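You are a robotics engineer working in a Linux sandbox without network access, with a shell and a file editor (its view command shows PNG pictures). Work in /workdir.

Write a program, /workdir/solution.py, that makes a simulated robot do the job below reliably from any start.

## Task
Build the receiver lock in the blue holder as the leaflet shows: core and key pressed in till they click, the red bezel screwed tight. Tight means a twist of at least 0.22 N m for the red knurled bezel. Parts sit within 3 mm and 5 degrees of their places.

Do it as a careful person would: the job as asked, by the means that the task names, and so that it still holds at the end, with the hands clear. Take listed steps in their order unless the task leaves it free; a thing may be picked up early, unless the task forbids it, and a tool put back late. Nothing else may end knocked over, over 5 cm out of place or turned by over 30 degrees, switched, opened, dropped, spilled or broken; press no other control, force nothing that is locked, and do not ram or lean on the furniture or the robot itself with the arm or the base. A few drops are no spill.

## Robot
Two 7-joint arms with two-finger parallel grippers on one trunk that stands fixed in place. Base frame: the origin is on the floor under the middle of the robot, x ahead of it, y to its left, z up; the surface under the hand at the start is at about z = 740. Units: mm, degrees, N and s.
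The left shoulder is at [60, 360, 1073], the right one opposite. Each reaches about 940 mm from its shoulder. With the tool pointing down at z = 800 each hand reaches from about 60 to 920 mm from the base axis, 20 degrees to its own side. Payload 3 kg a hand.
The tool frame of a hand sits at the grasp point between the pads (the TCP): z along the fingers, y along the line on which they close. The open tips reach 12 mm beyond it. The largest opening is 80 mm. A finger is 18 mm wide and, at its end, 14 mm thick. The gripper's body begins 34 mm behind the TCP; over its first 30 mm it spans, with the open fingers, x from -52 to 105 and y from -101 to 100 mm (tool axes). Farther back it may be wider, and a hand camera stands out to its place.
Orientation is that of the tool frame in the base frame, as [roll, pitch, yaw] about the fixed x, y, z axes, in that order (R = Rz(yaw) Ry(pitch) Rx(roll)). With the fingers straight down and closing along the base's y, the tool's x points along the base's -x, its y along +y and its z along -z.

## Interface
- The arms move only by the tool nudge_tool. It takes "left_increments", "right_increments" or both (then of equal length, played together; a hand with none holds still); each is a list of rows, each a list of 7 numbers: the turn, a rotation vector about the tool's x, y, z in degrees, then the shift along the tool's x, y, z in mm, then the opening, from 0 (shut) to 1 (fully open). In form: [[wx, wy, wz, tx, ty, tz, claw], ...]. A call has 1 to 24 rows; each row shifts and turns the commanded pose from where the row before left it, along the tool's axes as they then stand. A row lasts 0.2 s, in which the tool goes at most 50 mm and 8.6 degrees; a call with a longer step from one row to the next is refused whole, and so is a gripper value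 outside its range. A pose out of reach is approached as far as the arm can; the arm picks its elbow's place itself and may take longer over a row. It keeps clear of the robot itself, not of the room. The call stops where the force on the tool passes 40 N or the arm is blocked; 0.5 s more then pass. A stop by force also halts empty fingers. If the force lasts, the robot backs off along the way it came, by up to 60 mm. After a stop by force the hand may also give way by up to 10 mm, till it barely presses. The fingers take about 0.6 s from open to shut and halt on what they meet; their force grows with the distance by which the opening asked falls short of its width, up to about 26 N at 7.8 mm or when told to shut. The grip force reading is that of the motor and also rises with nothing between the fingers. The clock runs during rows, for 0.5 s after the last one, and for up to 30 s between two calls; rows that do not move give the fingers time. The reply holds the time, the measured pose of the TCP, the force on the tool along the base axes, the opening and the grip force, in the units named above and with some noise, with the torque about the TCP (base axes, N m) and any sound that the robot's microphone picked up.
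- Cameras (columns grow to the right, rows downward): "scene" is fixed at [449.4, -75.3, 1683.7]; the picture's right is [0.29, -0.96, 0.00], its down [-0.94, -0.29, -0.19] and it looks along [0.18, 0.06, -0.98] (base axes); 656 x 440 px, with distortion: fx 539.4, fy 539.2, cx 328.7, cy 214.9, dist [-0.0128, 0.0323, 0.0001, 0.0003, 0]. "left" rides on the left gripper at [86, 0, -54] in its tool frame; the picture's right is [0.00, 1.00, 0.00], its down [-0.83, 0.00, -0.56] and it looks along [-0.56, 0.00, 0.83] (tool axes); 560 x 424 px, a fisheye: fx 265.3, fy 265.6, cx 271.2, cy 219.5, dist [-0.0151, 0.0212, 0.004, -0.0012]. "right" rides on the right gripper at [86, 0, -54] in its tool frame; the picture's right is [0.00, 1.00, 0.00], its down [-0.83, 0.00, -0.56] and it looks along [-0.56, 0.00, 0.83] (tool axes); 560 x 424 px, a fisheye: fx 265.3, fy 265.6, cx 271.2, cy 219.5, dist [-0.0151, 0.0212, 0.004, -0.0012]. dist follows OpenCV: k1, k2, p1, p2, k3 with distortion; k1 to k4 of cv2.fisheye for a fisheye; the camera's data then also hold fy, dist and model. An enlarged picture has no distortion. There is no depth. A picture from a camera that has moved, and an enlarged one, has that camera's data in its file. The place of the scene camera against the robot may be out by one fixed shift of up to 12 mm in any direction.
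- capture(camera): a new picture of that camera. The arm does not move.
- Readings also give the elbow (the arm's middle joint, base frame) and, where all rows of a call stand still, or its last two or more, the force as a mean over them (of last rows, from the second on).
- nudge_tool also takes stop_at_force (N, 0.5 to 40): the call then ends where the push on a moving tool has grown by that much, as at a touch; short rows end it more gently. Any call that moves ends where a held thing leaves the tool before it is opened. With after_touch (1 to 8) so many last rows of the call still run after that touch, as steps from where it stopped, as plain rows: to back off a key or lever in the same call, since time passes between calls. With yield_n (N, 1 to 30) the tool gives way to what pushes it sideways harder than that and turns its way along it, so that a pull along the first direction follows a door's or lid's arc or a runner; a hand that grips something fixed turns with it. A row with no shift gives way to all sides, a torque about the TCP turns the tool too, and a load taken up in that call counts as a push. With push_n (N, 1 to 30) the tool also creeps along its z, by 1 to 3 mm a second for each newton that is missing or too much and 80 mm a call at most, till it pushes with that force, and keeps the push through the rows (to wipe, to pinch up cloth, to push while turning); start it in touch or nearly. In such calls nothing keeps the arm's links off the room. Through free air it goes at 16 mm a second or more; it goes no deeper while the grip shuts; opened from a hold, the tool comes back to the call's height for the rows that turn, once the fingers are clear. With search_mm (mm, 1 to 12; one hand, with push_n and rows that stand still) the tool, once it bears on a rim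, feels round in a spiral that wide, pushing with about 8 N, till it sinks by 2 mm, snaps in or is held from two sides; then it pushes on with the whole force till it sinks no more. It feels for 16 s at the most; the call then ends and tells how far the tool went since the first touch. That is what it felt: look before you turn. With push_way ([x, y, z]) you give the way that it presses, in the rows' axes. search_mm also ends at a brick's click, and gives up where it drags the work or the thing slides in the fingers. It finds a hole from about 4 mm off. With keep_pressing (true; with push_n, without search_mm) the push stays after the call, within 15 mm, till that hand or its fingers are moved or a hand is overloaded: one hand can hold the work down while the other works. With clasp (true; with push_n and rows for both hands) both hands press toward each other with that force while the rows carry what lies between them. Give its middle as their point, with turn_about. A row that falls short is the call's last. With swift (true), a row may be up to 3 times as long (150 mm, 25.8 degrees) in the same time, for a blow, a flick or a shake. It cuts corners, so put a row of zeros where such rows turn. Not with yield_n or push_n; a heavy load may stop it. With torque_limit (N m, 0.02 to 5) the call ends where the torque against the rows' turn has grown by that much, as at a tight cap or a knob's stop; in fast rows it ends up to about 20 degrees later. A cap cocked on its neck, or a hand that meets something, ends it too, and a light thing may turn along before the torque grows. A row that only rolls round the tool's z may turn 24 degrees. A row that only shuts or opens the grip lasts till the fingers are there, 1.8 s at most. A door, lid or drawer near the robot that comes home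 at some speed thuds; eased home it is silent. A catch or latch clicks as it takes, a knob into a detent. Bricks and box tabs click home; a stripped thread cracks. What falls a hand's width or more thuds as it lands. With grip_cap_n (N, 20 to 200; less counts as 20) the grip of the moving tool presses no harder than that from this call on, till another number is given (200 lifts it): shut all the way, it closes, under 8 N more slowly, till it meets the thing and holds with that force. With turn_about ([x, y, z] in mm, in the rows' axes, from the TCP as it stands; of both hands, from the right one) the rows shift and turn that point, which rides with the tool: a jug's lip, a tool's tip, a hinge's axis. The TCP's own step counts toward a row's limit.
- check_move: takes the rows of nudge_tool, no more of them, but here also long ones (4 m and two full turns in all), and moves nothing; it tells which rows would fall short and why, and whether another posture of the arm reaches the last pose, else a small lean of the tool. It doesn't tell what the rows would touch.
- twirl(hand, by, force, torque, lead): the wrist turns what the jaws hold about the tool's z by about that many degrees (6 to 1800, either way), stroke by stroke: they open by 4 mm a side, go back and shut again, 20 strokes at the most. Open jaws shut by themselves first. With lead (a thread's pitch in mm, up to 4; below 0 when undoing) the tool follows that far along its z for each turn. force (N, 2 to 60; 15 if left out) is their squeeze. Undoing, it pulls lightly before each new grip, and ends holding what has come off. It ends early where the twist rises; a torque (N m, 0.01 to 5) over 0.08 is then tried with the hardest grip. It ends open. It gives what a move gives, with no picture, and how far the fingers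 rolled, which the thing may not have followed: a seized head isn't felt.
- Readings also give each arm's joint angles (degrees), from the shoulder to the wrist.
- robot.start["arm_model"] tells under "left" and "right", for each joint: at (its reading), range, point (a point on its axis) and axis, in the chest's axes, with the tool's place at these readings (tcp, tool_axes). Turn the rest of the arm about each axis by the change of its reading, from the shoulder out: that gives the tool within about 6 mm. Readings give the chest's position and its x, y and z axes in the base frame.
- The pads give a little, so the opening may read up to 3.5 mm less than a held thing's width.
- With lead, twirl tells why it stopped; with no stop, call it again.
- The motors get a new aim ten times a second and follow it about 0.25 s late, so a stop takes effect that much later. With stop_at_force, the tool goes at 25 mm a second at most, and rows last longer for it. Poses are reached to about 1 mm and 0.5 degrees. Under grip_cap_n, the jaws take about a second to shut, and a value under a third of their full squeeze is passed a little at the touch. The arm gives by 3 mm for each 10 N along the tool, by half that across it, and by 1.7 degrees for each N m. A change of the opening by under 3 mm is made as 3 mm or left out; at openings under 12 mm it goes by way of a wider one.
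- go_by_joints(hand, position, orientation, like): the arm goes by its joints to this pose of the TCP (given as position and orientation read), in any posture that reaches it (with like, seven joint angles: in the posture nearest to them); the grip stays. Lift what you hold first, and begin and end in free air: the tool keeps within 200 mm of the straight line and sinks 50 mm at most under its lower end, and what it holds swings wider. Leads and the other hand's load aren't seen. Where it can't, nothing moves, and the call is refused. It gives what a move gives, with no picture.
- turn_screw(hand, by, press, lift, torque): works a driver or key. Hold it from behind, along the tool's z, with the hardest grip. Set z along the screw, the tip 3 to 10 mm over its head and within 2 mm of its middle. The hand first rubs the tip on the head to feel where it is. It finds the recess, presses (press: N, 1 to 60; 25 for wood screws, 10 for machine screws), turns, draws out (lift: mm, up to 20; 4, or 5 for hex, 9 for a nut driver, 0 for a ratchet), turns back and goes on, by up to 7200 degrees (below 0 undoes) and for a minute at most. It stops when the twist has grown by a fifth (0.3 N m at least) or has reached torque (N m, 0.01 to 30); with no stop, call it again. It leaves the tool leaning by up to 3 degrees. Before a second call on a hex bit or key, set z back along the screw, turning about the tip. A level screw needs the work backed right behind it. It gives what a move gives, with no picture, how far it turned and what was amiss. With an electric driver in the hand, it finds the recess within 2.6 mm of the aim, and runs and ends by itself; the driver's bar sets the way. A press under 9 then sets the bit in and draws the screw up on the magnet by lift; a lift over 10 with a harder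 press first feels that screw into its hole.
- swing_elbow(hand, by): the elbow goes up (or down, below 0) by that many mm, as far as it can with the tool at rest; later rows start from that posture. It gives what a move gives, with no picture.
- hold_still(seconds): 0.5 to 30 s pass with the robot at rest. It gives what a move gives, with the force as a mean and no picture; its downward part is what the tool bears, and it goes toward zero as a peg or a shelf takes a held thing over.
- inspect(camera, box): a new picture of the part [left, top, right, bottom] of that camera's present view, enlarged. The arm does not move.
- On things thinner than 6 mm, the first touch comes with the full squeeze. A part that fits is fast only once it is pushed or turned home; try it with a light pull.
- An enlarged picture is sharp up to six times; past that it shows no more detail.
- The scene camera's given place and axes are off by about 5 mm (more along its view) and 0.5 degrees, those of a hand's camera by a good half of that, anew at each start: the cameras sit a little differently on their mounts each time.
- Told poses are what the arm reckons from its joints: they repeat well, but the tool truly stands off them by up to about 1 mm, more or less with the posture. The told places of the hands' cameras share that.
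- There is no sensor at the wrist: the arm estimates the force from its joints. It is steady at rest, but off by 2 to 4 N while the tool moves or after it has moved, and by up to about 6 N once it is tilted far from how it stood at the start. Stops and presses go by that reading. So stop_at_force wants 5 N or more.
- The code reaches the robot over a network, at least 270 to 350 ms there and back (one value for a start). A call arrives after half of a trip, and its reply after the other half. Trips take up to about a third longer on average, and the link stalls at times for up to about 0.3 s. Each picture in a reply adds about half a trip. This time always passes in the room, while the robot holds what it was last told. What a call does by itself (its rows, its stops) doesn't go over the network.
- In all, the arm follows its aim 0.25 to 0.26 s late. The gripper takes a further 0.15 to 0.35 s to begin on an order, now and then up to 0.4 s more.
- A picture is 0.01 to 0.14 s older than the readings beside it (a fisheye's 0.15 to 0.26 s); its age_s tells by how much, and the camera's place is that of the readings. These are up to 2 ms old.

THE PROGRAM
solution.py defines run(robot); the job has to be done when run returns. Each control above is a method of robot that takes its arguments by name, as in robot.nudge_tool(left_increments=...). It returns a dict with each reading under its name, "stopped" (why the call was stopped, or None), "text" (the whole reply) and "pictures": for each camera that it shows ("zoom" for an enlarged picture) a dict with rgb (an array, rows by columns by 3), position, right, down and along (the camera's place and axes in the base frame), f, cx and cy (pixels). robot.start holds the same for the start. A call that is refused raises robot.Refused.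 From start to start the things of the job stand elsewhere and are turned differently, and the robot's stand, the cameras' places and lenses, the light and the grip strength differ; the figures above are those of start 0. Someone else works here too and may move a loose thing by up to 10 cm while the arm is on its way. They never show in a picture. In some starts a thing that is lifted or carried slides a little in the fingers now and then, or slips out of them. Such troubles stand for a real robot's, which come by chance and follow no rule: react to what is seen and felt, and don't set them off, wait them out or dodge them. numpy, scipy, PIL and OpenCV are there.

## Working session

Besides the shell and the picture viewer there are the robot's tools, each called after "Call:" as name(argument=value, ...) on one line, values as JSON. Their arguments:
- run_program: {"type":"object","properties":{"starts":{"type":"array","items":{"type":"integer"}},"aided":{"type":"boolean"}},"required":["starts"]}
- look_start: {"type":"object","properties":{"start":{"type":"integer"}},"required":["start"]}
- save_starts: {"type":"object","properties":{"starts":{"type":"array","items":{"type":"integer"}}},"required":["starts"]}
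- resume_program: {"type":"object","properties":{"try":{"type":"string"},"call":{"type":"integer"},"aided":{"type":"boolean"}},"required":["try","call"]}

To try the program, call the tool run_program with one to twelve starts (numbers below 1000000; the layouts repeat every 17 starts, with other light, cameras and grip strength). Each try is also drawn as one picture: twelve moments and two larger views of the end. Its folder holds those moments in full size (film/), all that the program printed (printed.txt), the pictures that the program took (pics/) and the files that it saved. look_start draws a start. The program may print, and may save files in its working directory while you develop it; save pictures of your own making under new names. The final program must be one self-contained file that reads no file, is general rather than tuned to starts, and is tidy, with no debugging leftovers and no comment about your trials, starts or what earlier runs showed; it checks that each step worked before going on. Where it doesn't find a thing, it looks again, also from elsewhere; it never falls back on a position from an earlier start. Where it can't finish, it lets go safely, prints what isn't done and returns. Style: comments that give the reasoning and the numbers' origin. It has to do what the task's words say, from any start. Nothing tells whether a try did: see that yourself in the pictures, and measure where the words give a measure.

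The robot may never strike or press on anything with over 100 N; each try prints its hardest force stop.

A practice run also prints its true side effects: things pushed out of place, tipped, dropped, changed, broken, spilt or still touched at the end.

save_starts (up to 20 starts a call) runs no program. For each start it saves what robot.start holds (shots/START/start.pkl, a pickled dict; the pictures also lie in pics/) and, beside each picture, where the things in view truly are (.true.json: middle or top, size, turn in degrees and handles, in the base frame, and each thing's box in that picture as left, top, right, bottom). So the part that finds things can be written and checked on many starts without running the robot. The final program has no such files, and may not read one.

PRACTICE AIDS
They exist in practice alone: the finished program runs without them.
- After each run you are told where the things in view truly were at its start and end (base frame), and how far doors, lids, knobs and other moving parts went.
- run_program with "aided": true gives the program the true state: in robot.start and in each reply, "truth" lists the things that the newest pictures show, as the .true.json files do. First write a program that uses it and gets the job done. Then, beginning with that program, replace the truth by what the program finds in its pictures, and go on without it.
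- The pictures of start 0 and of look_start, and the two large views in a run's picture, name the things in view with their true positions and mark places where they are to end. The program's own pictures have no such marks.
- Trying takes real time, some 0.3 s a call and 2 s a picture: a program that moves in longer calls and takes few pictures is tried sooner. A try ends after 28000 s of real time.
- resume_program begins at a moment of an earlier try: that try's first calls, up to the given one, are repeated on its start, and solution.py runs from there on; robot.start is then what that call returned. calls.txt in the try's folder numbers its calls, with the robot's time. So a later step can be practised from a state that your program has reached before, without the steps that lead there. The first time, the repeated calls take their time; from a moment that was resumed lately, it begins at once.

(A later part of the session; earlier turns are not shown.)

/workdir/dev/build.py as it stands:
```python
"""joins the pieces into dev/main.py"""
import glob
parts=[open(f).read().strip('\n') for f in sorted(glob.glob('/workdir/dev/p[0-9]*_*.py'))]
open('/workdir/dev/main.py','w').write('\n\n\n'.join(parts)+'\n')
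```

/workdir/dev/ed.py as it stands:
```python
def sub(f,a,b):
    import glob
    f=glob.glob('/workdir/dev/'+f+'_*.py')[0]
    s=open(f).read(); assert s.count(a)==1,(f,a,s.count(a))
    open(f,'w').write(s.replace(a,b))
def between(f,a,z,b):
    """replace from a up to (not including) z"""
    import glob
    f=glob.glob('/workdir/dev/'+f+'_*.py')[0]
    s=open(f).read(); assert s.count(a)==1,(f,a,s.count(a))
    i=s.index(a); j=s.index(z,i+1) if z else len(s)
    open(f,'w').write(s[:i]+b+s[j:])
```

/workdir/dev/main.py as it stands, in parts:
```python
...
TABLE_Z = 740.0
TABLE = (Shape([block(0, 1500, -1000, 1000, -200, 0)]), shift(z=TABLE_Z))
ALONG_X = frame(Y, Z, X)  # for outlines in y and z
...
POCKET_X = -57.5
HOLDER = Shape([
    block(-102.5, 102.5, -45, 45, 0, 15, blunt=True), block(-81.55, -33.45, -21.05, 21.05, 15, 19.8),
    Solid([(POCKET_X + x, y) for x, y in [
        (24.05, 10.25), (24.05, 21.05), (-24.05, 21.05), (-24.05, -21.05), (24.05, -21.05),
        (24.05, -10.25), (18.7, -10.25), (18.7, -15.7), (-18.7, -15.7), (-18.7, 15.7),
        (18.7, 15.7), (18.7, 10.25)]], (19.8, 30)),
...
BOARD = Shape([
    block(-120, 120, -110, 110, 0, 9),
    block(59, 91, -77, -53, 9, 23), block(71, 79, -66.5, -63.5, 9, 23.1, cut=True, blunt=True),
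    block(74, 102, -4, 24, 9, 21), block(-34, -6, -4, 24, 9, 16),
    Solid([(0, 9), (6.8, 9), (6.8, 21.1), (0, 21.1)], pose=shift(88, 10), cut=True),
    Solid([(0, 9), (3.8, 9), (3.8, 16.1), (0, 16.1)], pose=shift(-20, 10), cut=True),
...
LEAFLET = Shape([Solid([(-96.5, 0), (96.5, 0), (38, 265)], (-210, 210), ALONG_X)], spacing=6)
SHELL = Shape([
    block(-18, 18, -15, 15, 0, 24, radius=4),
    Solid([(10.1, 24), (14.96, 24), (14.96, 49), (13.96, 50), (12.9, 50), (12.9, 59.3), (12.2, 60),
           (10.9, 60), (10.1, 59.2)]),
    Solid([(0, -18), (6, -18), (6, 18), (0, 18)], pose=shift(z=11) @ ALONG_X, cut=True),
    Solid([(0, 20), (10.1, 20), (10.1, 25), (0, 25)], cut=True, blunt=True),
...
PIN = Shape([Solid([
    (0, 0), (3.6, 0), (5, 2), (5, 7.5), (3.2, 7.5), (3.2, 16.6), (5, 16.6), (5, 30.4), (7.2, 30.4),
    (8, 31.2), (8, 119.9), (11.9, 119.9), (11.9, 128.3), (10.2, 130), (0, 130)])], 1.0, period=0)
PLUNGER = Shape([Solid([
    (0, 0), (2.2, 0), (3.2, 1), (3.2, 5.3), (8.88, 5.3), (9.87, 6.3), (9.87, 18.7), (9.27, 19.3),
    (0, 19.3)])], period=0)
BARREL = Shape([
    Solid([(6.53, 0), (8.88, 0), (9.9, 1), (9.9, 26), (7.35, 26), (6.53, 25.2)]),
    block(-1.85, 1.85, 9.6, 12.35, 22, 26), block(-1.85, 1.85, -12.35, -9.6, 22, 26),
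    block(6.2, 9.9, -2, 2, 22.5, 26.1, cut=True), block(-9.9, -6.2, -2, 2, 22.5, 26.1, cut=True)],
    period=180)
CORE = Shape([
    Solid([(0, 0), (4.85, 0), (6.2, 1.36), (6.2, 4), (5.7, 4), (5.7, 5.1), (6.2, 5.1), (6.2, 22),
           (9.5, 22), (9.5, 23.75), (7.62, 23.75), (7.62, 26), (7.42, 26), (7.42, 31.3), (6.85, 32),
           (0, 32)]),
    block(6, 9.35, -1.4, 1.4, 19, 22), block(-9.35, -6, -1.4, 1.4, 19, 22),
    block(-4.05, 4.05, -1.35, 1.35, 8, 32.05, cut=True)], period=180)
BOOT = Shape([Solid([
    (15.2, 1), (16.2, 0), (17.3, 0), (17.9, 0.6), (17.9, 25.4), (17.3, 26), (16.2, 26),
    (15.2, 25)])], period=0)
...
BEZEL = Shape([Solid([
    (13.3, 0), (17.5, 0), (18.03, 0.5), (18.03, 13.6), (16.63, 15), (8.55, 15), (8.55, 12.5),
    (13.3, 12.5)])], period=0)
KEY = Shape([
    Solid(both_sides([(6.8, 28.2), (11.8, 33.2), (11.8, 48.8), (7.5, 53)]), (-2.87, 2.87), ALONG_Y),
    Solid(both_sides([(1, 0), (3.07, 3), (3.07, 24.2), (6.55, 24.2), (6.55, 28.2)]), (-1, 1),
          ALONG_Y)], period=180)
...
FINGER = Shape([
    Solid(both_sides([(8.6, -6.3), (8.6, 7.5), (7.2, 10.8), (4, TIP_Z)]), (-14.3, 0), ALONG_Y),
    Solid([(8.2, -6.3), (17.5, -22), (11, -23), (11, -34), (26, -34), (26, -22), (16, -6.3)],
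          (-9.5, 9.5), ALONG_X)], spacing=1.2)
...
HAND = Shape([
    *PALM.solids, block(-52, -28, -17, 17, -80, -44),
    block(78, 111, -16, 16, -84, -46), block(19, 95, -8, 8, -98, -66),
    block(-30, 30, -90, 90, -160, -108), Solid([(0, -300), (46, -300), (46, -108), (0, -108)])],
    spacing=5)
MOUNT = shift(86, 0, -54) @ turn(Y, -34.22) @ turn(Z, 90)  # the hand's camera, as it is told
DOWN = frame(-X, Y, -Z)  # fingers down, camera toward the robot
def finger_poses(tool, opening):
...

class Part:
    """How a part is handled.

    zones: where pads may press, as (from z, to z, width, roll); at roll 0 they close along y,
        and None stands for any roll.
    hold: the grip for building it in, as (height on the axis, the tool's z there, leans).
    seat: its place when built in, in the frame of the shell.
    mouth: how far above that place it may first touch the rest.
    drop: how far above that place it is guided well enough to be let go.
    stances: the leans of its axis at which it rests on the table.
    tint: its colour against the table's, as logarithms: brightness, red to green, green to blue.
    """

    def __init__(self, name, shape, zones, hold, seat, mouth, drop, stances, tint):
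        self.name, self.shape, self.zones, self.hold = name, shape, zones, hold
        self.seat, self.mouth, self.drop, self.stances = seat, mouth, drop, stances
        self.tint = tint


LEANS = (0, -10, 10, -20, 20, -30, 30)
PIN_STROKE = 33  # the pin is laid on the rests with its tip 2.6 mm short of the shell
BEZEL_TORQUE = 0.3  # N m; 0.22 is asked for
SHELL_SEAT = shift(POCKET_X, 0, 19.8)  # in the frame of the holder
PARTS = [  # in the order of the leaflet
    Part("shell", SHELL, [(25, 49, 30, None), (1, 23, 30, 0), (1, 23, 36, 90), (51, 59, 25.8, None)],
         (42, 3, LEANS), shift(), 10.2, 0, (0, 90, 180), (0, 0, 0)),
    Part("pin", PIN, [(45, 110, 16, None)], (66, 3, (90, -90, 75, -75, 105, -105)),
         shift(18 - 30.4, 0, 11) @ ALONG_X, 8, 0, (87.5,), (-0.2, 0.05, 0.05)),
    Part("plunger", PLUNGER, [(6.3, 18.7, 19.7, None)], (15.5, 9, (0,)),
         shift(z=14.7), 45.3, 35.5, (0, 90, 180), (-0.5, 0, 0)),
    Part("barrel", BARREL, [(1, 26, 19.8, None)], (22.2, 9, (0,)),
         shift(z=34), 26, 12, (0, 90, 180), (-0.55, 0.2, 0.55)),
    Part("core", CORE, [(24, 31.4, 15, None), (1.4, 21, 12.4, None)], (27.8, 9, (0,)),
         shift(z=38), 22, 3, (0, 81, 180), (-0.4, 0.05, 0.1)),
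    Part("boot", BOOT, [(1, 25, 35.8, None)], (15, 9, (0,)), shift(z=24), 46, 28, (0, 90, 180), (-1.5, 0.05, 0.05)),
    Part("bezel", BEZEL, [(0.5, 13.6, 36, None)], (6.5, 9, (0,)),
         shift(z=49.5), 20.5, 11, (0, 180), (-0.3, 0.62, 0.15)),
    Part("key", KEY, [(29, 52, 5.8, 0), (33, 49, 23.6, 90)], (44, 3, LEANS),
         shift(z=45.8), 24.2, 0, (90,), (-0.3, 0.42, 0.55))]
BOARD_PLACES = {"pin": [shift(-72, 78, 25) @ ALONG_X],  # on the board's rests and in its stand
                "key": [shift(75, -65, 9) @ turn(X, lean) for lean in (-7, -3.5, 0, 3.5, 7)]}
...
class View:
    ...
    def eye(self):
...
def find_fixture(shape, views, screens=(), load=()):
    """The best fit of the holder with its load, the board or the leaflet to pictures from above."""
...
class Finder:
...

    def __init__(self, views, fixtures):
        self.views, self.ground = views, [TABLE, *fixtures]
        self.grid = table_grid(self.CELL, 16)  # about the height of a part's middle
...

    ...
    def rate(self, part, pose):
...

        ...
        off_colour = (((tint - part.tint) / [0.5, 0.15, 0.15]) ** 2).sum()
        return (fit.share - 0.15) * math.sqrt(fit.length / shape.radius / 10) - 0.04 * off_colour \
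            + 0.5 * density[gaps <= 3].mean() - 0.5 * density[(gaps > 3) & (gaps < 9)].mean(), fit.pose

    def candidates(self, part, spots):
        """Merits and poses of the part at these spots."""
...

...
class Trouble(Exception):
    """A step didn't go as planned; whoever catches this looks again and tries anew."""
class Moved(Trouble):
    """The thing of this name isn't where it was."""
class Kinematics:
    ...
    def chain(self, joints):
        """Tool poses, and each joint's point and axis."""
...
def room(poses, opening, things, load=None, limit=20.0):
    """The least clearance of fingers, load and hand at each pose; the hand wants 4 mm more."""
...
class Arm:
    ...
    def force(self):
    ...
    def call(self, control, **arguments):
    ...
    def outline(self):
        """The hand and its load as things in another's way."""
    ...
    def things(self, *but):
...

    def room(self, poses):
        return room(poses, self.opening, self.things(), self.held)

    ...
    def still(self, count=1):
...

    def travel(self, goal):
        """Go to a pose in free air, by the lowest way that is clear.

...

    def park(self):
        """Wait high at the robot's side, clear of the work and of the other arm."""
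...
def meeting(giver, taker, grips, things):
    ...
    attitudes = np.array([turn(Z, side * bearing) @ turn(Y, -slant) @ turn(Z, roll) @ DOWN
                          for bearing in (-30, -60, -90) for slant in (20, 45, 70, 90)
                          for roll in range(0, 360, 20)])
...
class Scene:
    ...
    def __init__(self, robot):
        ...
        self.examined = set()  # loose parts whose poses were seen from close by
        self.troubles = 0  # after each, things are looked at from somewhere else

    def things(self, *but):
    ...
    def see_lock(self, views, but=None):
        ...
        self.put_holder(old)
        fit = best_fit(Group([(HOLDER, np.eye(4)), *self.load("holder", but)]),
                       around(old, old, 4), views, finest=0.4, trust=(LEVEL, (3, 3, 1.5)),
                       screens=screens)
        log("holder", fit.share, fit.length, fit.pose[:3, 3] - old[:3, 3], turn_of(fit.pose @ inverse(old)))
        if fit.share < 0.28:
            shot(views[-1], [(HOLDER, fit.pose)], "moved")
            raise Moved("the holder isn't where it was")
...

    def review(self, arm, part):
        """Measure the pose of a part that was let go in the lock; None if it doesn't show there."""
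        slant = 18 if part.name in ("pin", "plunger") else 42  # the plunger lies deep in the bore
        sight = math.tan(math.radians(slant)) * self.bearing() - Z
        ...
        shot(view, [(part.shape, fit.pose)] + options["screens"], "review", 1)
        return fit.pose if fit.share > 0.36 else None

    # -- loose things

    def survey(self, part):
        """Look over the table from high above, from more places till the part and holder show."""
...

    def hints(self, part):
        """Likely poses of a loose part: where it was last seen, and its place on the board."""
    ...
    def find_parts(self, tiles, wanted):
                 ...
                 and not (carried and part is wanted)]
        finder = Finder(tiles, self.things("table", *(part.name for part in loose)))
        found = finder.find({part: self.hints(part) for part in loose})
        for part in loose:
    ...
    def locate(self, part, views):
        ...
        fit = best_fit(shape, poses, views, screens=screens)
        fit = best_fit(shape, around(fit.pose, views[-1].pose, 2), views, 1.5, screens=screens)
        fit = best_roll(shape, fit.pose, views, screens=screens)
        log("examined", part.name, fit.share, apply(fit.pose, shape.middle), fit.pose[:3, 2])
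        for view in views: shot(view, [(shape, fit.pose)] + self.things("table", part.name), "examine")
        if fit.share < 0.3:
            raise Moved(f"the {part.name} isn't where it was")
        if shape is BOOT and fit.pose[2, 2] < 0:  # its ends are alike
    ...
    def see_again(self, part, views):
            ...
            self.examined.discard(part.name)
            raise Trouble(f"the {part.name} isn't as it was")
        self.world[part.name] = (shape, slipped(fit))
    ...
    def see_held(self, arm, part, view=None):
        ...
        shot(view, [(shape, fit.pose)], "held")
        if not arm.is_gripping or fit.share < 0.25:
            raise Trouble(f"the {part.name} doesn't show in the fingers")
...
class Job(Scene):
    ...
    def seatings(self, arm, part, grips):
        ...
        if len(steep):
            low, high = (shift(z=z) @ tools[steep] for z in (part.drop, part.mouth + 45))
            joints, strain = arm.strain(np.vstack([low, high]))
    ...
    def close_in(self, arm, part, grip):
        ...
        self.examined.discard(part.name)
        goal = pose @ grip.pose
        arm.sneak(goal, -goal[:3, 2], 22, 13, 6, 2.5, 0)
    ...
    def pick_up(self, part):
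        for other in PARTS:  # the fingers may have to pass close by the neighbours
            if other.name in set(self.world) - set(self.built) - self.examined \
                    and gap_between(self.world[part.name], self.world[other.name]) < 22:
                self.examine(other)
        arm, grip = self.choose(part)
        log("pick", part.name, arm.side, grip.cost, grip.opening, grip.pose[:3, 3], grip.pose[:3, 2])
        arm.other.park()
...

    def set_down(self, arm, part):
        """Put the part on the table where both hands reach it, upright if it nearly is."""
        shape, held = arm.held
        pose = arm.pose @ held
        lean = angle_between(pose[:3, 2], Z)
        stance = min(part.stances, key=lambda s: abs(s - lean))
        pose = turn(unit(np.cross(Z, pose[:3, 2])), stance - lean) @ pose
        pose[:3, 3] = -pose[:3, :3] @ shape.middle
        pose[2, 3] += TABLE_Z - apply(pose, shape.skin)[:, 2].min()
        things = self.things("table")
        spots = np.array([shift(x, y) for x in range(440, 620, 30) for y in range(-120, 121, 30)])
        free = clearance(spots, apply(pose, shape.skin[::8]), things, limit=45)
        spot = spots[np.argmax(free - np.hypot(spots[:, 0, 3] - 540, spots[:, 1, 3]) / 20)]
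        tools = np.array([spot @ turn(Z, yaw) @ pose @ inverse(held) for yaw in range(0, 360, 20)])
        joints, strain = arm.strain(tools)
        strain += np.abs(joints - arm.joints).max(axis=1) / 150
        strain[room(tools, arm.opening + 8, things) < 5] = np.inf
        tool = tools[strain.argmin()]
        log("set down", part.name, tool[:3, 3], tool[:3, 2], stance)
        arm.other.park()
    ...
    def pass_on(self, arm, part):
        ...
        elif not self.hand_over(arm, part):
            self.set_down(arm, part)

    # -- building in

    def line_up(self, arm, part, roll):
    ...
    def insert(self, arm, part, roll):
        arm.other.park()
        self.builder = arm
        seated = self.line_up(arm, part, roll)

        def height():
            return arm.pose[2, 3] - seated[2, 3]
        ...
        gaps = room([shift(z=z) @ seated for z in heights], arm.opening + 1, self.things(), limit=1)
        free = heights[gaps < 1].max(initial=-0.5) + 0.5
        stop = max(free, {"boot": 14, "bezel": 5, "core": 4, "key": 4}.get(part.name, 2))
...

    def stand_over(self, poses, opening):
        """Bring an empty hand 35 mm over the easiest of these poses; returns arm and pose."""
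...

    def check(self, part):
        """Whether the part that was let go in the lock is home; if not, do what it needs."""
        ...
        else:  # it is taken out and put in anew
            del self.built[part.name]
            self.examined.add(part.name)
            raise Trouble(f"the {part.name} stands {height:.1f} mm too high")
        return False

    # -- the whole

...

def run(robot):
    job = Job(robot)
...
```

```bash
cd /workdir/dev; cat > e1.py <<'E'
from ed import *
# ---- p2: heights
between('p2','class Part:','BOARD_PLACES =','''class Part:
    """How a part is handled.

    zones: where pads may press, as (from z, to z, width, roll); at roll 0 they close along y,
        and None stands for any roll.
    hold: the grip for building it in, as (height on the axis, the tool's z there, leans).
    seat: its place when built in, in the frame of the shell.
    heights: how far above that place it may first touch the rest (mouth), is past all that it
        could be stuck on (guided), and is let down to unless the fingers forbid it (lowest).
    stances: the leans of its axis at which it rests on the table.
    tint: its colour against the table's, as logarithms: brightness, red to green, green to blue.
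    """

    def __init__(self, name, shape, zones, hold, seat, heights, stances, tint):
        self.name, self.shape, self.zones, self.hold = name, shape, zones, hold
        self.mouth, self.guided, self.lowest = heights
        self.seat, self.stances, self.tint = seat, stances, tint


LEANS = (0, -10, 10, -20, 20, -30, 30)
PIN_STROKE = 33  # the pin is laid on the rests with its tip 2.6 mm short of the shell
BEZEL_TORQUE = 0.3  # N m; 0.22 is asked for
SHELL_SEAT = shift(POCKET_X, 0, 19.8)  # in the frame of the holder
PARTS = [  # in the order of the leaflet
    Part("shell", SHELL,
         [(25, 49, 30, None), (1, 23, 30, 0), (1, 23, 36, 90), (51, 59, 25.8, None)],
         (42, 3, LEANS), shift(), (10.2, 5, 2), (0, 90, 180), (0, 0, 0)),
    Part("pin", PIN, [(45, 110, 16, None)], (66, 3, (90, -90, 75, -75, 105, -105)),
         shift(18 - 30.4, 0, 11) @ ALONG_X, (8, 4, 2), (87.5,), (-0.2, 0.05, 0.05)),
    Part("plunger", PLUNGER, [(6.3, 18.7, 19.7, None)], (15.5, 9, (0,)),
         shift(z=14.7), (45.3, 37.5, 2), (0, 90, 180), (-0.5, 0, 0)),
    Part("barrel", BARREL, [(1, 26, 19.8, None)], (22.2, 9, (0,)),
         shift(z=34), (26, 16, 2), (0, 90, 180), (-0.55, 0.2, 0.55)),
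    Part("core", CORE, [(24, 31.4, 15, None), (1.4, 21, 12.4, None)], (27.8, 9, (0,)),
         shift(z=38), (22, 8, 4), (0, 81, 180), (-0.4, 0.05, 0.1)),
    Part("boot", BOOT, [(1, 25, 35.8, None)], (15, 9, (0,)),
         shift(z=24), (46, 30, 14), (0, 90, 180), (-1.5, 0.05, 0.05)),
    Part("bezel", BEZEL, [(0.5, 13.6, 36, None)], (6.5, 9, (0,)),
         shift(z=49.5), (20.5, 8, 5), (0, 180), (-0.3, 0.62, 0.15)),
    Part("key", KEY, [(29, 52, 5.8, 0), (33, 49, 23.6, 90)], (44, 3, LEANS),
         shift(z=45.8), (24.2, 14, 4), (90,), (-0.3, 0.42, 0.55))]
''')
# ---- p5: travel
between('p5','    def travel(self, goal):','    def park(self):','''    def exits(self, pose):
        """Clear ways from the pose into freer air: (length, corner, end, joints at the end).

        They lead back along the fingers and then up, toward the robot or to the arm's own side.
        """
        aside = 150 * Y if self.side == "left" else -150 * Y
        steps = [0 * Z, 50 * Z, 100 * Z, 170 * Z, 250 * Z, 150 * Z - 120 * X, aside, aside + 99 * Z]
        ways = [(back + np.linalg.norm(step), corner, shift(*step) @ corner)
                for back in (0, 70, 150) for corner in [pose @ shift(z=-back)] for step in steps]
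        joints, strain = self.strain([end for _, _, end in ways])
        return [(*way, posture) for way, posture, cost in zip(ways, joints, strain)
                if not way[0] or cost < np.inf and self.is_clear([pose, *way[1:]], 12)]

    def travel(self, goal):
        """Go to a pose in free air, by the shortest way that is clear.

        Far moves go by the joints, to the posture that was planned; in a long series of rows
        the shoulder would wind itself up to its stop. As that way is less well known, it has
        to be wider.
        """
        start = self.pose
        joints, strain = self.strain(goal)
        if strain[0] == np.inf or self.room(goal)[0] < 0:
            raise Trouble(f"the {self.side} hand can't get to that pose")
        far = np.abs(joints[0] - self.joints).max() > 50
        if not far and self.is_clear([start, goal], 12):
            return self.move(goal)
        outs, ins = ([way for way in self.exits(pose) if self.room(way[2], 36)[0] > 12 + 23 * far]
                     for pose in (start, goal))
        for (_, a, b, _), (_, d, c, posture) in sorted(product(outs, ins),
                                                       key=lambda pair: pair[0][0] + pair[1][0]):
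            if not far:
                if self.is_clear([b, c], 12):
                    return self.move(a, b, c, d, goal)
                continue
            fractions = np.linspace(0, 1, 30)[:, None]
            arc = self.kinematics.chain(self.joints + fractions * (posture - self.joints))[0]
            arc[:, :3, 3] += (1 - fractions) * (b - start)[:3, 3]
            if self.room(arc, 36).min() > 35:
                self.move(a, b)
                self.swing(c, posture)
                return self.move(d, goal)
        raise Trouble(f"no clear way for the {self.side} hand")

    def swing(self, goal, posture, halvings=2):
        attitude = Rotation.from_matrix(goal[:3, :3]).as_euler("xyz", degrees=True)
        try:
            reply = self.call("go_by_joints", hand=self.side, position=goal[:3, 3].tolist(),
                              orientation=attitude.tolist(), like=posture.tolist())
        except Trouble:  # a way is refused if it bulges too far; its halves bulge less
            if not halvings:
                raise
            log("HALVED")
            halfway = (self.joints + posture) / 2
            self.swing(self.kinematics.chain(halfway)[0][0], halfway, halvings - 1)
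            return self.swing(goal, posture, halvings - 1)
        log("swung", self.side, reply["time_s"], self.miss(goal), self.joints - posture)
        if reply["stopped"]:
            raise Trouble(reply["stopped"])

''')
sub('p5','''    def room(self, poses):
        return room(poses, self.opening, self.things(), self.held)''','''    def room(self, poses, limit=20.0):
        return room(poses, self.opening, self.things(), self.held, limit)''')
sub('p6','for slant in (20, 45, 70, 90)','for slant in (20, 45, 70, 85)')
# ---- p7
sub('p7','''        self.troubles = 0  # after each, things are looked at from somewhere else
''','''        self.mistakes = []  # names and places of parts that weren't there at a closer look
        self.troubles = 0  # after each, things are looked at from somewhere else
''')
between('p7','    def review(self, arm, part):','        slant =','''    def review(self, arm, part):
        """Measure the pose of a part that was let go in the lock, without taking it for built."""
''')
sub('p7','''        return fit.pose if fit.share > 0.36 else None
''','''        del self.built[part.name]
        if fit.share < 0.36:  # it is askew or has fallen off, and will be examined as a loose part
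            raise Trouble(f"the {part.name} doesn't show in the lock")
        self.world[part.name] = (part.shape, fit.pose)
        self.examined.add(part.name)
''')
between('p7','    def survey(self, part):','    def hints(self, part):','''    def overview(self, arm, point, distance):
        """A wide picture and four enlarged ones of a square of 480 mm around the point."""
        point = point + 50 * (self.bearing() - X)
        arm.other.park()
        arm.face(point, distance, span=25)
        views = [arm.capture()] + [arm.photograph(point + (*offset, 0), 135)
                                   for offset in product((-105, 105), repeat=2)]
        for view in views:
            view.grey = np.median([tile.rgb[::8, ::8] for tile in views[1:]], axis=(0, 1, 2))
            view.screens += arm.outline()[3:]
        return views

    def survey(self, part):
        """Look over the table from high above, from more places till the part and holder show."""
        for arm in self.arms:  # with the part in hand, only the holder is wanted
            if arm.held and self.find_holder(self.overview(arm, self.world["holder"][1][:3, 3], 330)):
                return
        wide, tiles = [], []
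        for stations in STATIONS:
            for arm, station in zip(self.arms, stations):
                views = self.overview(arm, np.array([*station, TABLE_Z]), 430)
                wide, tiles = wide + views[:1], tiles + views[1:]
            dump("survey", self, wide=wide, tiles=tiles, part=part, truth=arm.readings.get("truth"))
            self.find_furniture(wide + tiles)
            if self.find_holder(wide + tiles) and self.find_parts(tiles, part):
                return
        raise Moved(f"the holder or the {part.name} is nowhere to be seen")

    def find_furniture(self, views):
        leaflet = find_fixture(LEAFLET, views)
        if leaflet.share > 0.18:
            self.world["leaflet"] = (LEAFLET, leaflet.pose)
        board = find_fixture(BOARD, views, [self.world["leaflet"]])
        if board.share > 0.3:
            self.world["board"] = (BOARD, board.pose)
        log("fixtures", *[(round(float(f.share), 2), f.pose[:2, 3].round().tolist(), round(heading(f.pose[:3, 0]))) for f in (leaflet, board)])

    def find_holder(self, views):
        """Returns whether the holder was found."""
        dump("holder", self, views=views)
        holder = find_fixture(HOLDER, views, [self.world["leaflet"]], self.load("holder"))
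        log("fixtures holder", holder.share, holder.length, holder.pose[:2, 3], heading(holder.pose[:3, 0]))
        if holder.share < 0.27:
            return False
        self.put_holder(holder.pose)
        return True

''')
sub('p7','''*(part.name for part in loose)))
''','''*(part.name for part in loose)),
                        self.mistakes)
''')
sub('p7','''        fit = best_fit(shape, around(fit.pose, views[-1].pose, 2), views, 1.5, screens=screens)
''','''        level = unit(np.cross(Z, fit.pose[:3, 2]))
        tilted = [about(apply(fit.pose, shape.middle), turn(level, a)) @ fit.pose for a in (-4, 4)]
        fit = best_fit(shape, around(fit.pose, views[-1].pose, 2) + tilted, views, 1.5,
                       screens=screens)
''')
sub('p7','''        if fit.share < 0.3:
            raise Moved(f"the {part.name} isn't where it was")''','''        if fit.share < 0.27:
            self.mistakes.append((part.name, middle))
            raise Moved(f"the {part.name} isn't where it was")''')
sub('p7','''        if not arm.is_gripping or fit.share < 0.25:''','''        if not arm.is_gripping or fit.share < (0.17 if shape is BOOT else 0.25):''')
sub('p7','''        if fit.share < 0.28:
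            shot(''','''        last = fit_shape(group, slipped(fit), views[-1:], 0.6, 0.4, **options)
        log("holder last", last.share)
        if fit.share < 0.28 or last.share < 0.22:
            shot(''')
between('p7','        fit = best_fit(Group([(HOLDER, np.eye(4))','        log("holder", fit','''        group = Group([(HOLDER, np.eye(4)), *self.load("holder", but)])
        options = dict(trust=(LEVEL, (3, 3, 1.5)), screens=screens)
        fit = best_fit(group, around(old, old, 4), views, finest=0.4, **options)
''')
# ---- p4
sub('p4','''    def __init__(self, views, fixtures):
        self.views, self.ground = views, [TABLE, *fixtures]''','''    def __init__(self, views, fixtures, mistakes):
        self.views, self.ground, self.mistakes = views, [TABLE, *fixtures], mistakes''')
between('p4','        return (fit.share - 0.15)','    def candidates','''        mistaken = any(name == part.name and math.dist(place, apply(fit.pose, shape.middle)) < 15
                       for name, place in self.mistakes)
        merit = (fit.share - 0.15) * math.sqrt(fit.length / shape.radius / 10) - 0.04 * off_colour \\
            + 0.5 * density[gaps <= 3].mean() - 0.5 * density[(gaps > 3) & (gaps < 9)].mean()
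        return merit - 0.12 * mistaken, fit.pose

''')
# ---- p8
sub('p8','for z in (part.drop, part.mouth + 45))','for z in (part.guided - 2, part.mouth + 45))')
between('p8','    def set_down(self, arm, part):','        things = self.things("table")','''    def set_down(self, arm, part):
        """Put the part on the table where both hands reach it.

        The fingers point down, or lean so that the part lands as it can rest, if the hand has
        room for that.
        """
        shape, held = arm.held
        axis = (DOWN @ held)[:3, 2]
        lean = angle_between(axis, Z)
        tips = [apply(pose, FINGER.skin) for pose in finger_poses(np.eye(4), arm.opening)]
        for angle in (min((stance - lean for stance in part.stances), key=abs), 0):
            tool = turn(unit(np.cross(Z, axis)), angle) @ DOWN
            lowest = apply(tool, np.vstack([apply(held, shape.skin), *tips]))[:, 2].min()
            if abs(angle) < 40 and apply(tool, HAND.skin)[:, 2].min() > lowest + 12:
                break
        pose = shift(*-apply(tool @ held, shape.middle)[:2], TABLE_Z - lowest) @ tool @ held
''')
sub('p8','tool[:3, 3], tool[:3, 2], stance)','tool[:3, 3], tool[:3, 2], angle)')
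sub('p8','''            self.set_down(arm, part)

    # -- building in''','''            self.set_down(arm, part)
            self.vary()

    # -- building in''')
between('p8','        self.builder = arm\n        seated','        def height','''        self.builder, clicks = arm, arm.clicks
        seated = self.line_up(arm, part, roll)

''')
between('p8','        free = heights[gaps < 1]','    def stand_over','''        stop = max(heights[gaps < 1].max(initial=0) + 0.5, part.lowest)
        for stride in (1.5, 0.7):  # the second go makes sure that a touch was one
            if not arm.feel_along((stop - height()) * Z, 7, stride):
                break
        log("lowered", stop, arm.pose[:3, 3] - seated[:3, 3], arm.force)
        stuck = max(stop + 2, part.guided)
        if height() > stuck and part.name not in ("pin", "boot"):
            reply = arm.nudge(arm.still(2), push_n=7, search_mm=2.5, push_way=(-arm.pose[2, :3]).tolist())
            log("SEARCHED", arm.pose[:3, 3] - seated[:3, 3], arm.force, reply["text"][-300:])
        if height() > stuck:
            arm.feel_along((part.mouth + 25 - height()) * Z, 20, stride=4)
            raise Trouble(f"the {part.name} didn't go in")
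        if part.name in ("shell", "pin", "bezel"):
            arm.feel_along(-(height() + 2) * Z, 6, stride=0.6)
            log("down", arm.pose[:3, 3] - seated[:3, 3], arm.force)
        if part.name in ("core", "key"):
            # Each step adds 5 N. A click takes up to about 25 N; after it, 10 N seat the part.
            for _ in range(16):
                log("press", arm.pose[2, 3], arm.force, arm.clicks - clicks)
                if arm.force[2] > (9 if arm.clicks > clicks else 31) \\
                        or arm.feel_along(-1.5 * Z, 30, stride=0.75):
                    break
            if arm.clicks > clicks:
                self.fast.add(part.name)
            log("pressed", arm.pose[:3, 3] - seated[:3, 3], arm.force)
        arm.relax()
        self.put_in(part, self.seat(part))
        arm.let_go()

''')
between('p8','    def check(self, part):','def run(robot):','''    def advance(self, part):
        """Whether the part, as it was just seen, is home; if not, do the next thing that it needs."""
        pose = self.world[part.name][1]
        off = inverse(self.home(part)) @ pose
        height = off[2, 3]
        log("advance", off[:3, 3], angle_between(off[:3, 2], Z))
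        in_line = math.hypot(*off[:2, 3]) < 3.5 and angle_between(off[:3, 2], Z) < 5 and height > -9
        # Heights are seen to about 1 mm, the plunger's in its bore less well. A barrel whose lugs
        # have missed their notches stands 4 mm too high.
        if in_line and height < {"pin": 2, "plunger": 9, "barrel": 2}.get(part.name, 3) \\
                and (part.name in self.fast or part.name not in ("core", "bezel", "key")):
            roll = heading(off[:3, 0]) if part.shape.period else 0
            self.put_in(part, self.home(part) @ turn(Z, roll))
            return True
        self.examined.discard(part.name)
        self.fast.discard(part.name)
        if in_line and part.name == "pin" and height < PIN_STROKE + 12:
            self.put_in(part, pose)
            self.push_pin(height)
        elif in_line and part.name == "bezel" and height < 6.5:
            self.put_in(part, pose)
            self.tighten(part)
        else:  # it is still loose, or it is taken out to be put in anew
            self.pick_up(part)
        return False

    # -- the whole

    def vary(self):
        """See to it that the next try isn't the same as the last."""
        self.troubles += 1
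        for arm in self.arms:
            arm.whim = 0.35 * turn(Z, 137.5 * self.troubles)[:3, 0]

    def recover(self, part):
        """Get clear after a trouble, and note what has left the fingers."""
        self.vary()
        for arm in sorted(self.arms, key=lambda arm: bool(arm.held)):
            if arm.held and not arm.is_gripping:
                if math.dist((arm.pose @ arm.held[1])[:2, 3], self.seat(part)[:2, 3]) < 10:
                    self.put_in(part, self.seat(part))  # it may have fallen into its place
                arm.held = None
            if arm.room(arm.pose)[0] < 12:
                arm.feel(arm.pose @ shift(z=-40), 20, stride=5)

    def build(self, part):
        """Take the steps that the part's state calls for till it is built in, or give up."""
        limit, stale = self.troubles + 14, "holder" not in self.world
        for arm in self.arms:
            arm.whim = 0 * X
        for _ in range(80):
            carrier = next((arm for arm in self.arms if arm.held), None)
            try:
                for arm in self.arms:
                    if arm.mount is MOUNT:
                        arm.calibrate()
                if stale or not (carrier or part.name in self.world):
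                    self.survey(part)
                    stale = False
                elif carrier:
                    self.pass_on(carrier, part)
                elif part.name in self.built:
                    self.review(self.builder, part)
                elif part.name not in self.examined:
                    self.examine(part)
                elif self.advance(part):
                    return True
            except Trouble as trouble:
                print(f"{part.name}: {trouble}")
                log("TROUBLE", truth(self.arms[0], part.name, True))
                stale = stale or isinstance(trouble, Moved)
                with suppress(Trouble):
                    self.recover(part)
            if self.troubles >= limit:
                break
        return False

    def clear_hands(self, part):
        """Put down what is still held and take both hands out of the way."""
        for arm in self.arms:
            for _ in range(4):
                try:
                    if arm.held:
                        self.set_down(arm, part)
                    arm.park()
                    break
                except Trouble:
                    with suppress(Trouble):
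                        self.recover(part)


''')
E
python3 e1.py && cd .. && python3 dev/build.py && cd dev && python3 -c "import main" && cat t19.py
```

```text
from off import *
import time
k=int(sys.argv[2]); 
for i,(f,d) in enumerate(dumps(sys.argv[1],'examine')):
    if i%2!=k: continue
    s=scene(d); part=d['part']; LOG.clear(); t=time.time()
    try: s.locate(part,d['views'])
    except Trouble as e: pass
    _,_,share,mid,ax=[l for l in LOG if l[0]=='examined'][0]
    T=d['truth']
    if T:
        e=mid-T[0][0]; tilt=angle_between(ax,Z); dt=tilt-T[0][1]
        if part.name=='boot': dt=min(abs(dt),abs(180-tilt-T[0][1]))
        bad=np.abs(e).max()>2 or abs(dt)>3
    else: e=dt=0; bad=True
    print(f,part.name,round(share,2),e,round(dt),'BAD' if bad else '',round(time.time()-t,1),flush=True)
```

```bash
cd /workdir/dev; cat > e2.py <<'E'
from ed import *
between('p8','        for other in PARTS:  # the fingers','        arm, grip = self.choose(part)','''        for other in PARTS:  # the fingers may have to pass close by the neighbours
            if other.name in set(self.world) - set(self.built) - self.examined - {part.name} \\
                    and gap_between(self.world[part.name], self.world[other.name]) < 22:
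                with suppress(Moved):
                    self.examine(other)
''')
sub('p8','''        self.examined.discard(part.name)
        goal = pose @ grip.pose''','''        goal = pose @ grip.pose''')
sub('p7','''            self.examined.discard(part.name)
            raise Trouble(f"the {part.name} isn't as it was")''','''            raise Trouble(f"the {part.name} isn't as it was")''')
E
python3 e2.py && cd .. && python3 dev/build.py; cat > dev/t22.py <<'E'
from off import *
import time
k=int(sys.argv[2]); R=[]
for i,(f,d) in enumerate(dumps(sys.argv[1],'lock')):
    if i%6!=k: continue
    s=scene(d); LOG.clear()
    try: s.see_lock(d['views'],d['but'])
    except Trouble as e: print(f,e)
    R.append(([l for l in LOG if l[0]=='holder'][0][1],[l for l in LOG if l[0]=='holder last'][0][1],len(d['views'])))
R=np.array(R); print(R[np.argsort(R[:,1])[:6]])
E
cd dev; (timeout 500 python3 t22.py '021*' 0 & timeout 500 python3 t22.py '021*' 1; wait)
```

```text
[[0.31 0.31 1.  ]
 [0.33 0.33 1.  ]
 [0.36 0.36 1.  ]
 [0.39 0.39 1.  ]
 [0.39 0.39 1.  ]
 [0.46 0.4  2.  ]]
[[0.37 0.36 1.  ]
 [0.39 0.39 1.  ]
 [0.4  0.42 1.  ]
 [0.45 0.44 1.  ]
 [0.49 0.45 2.  ]
 [0.45 0.45 1.  ]]
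```

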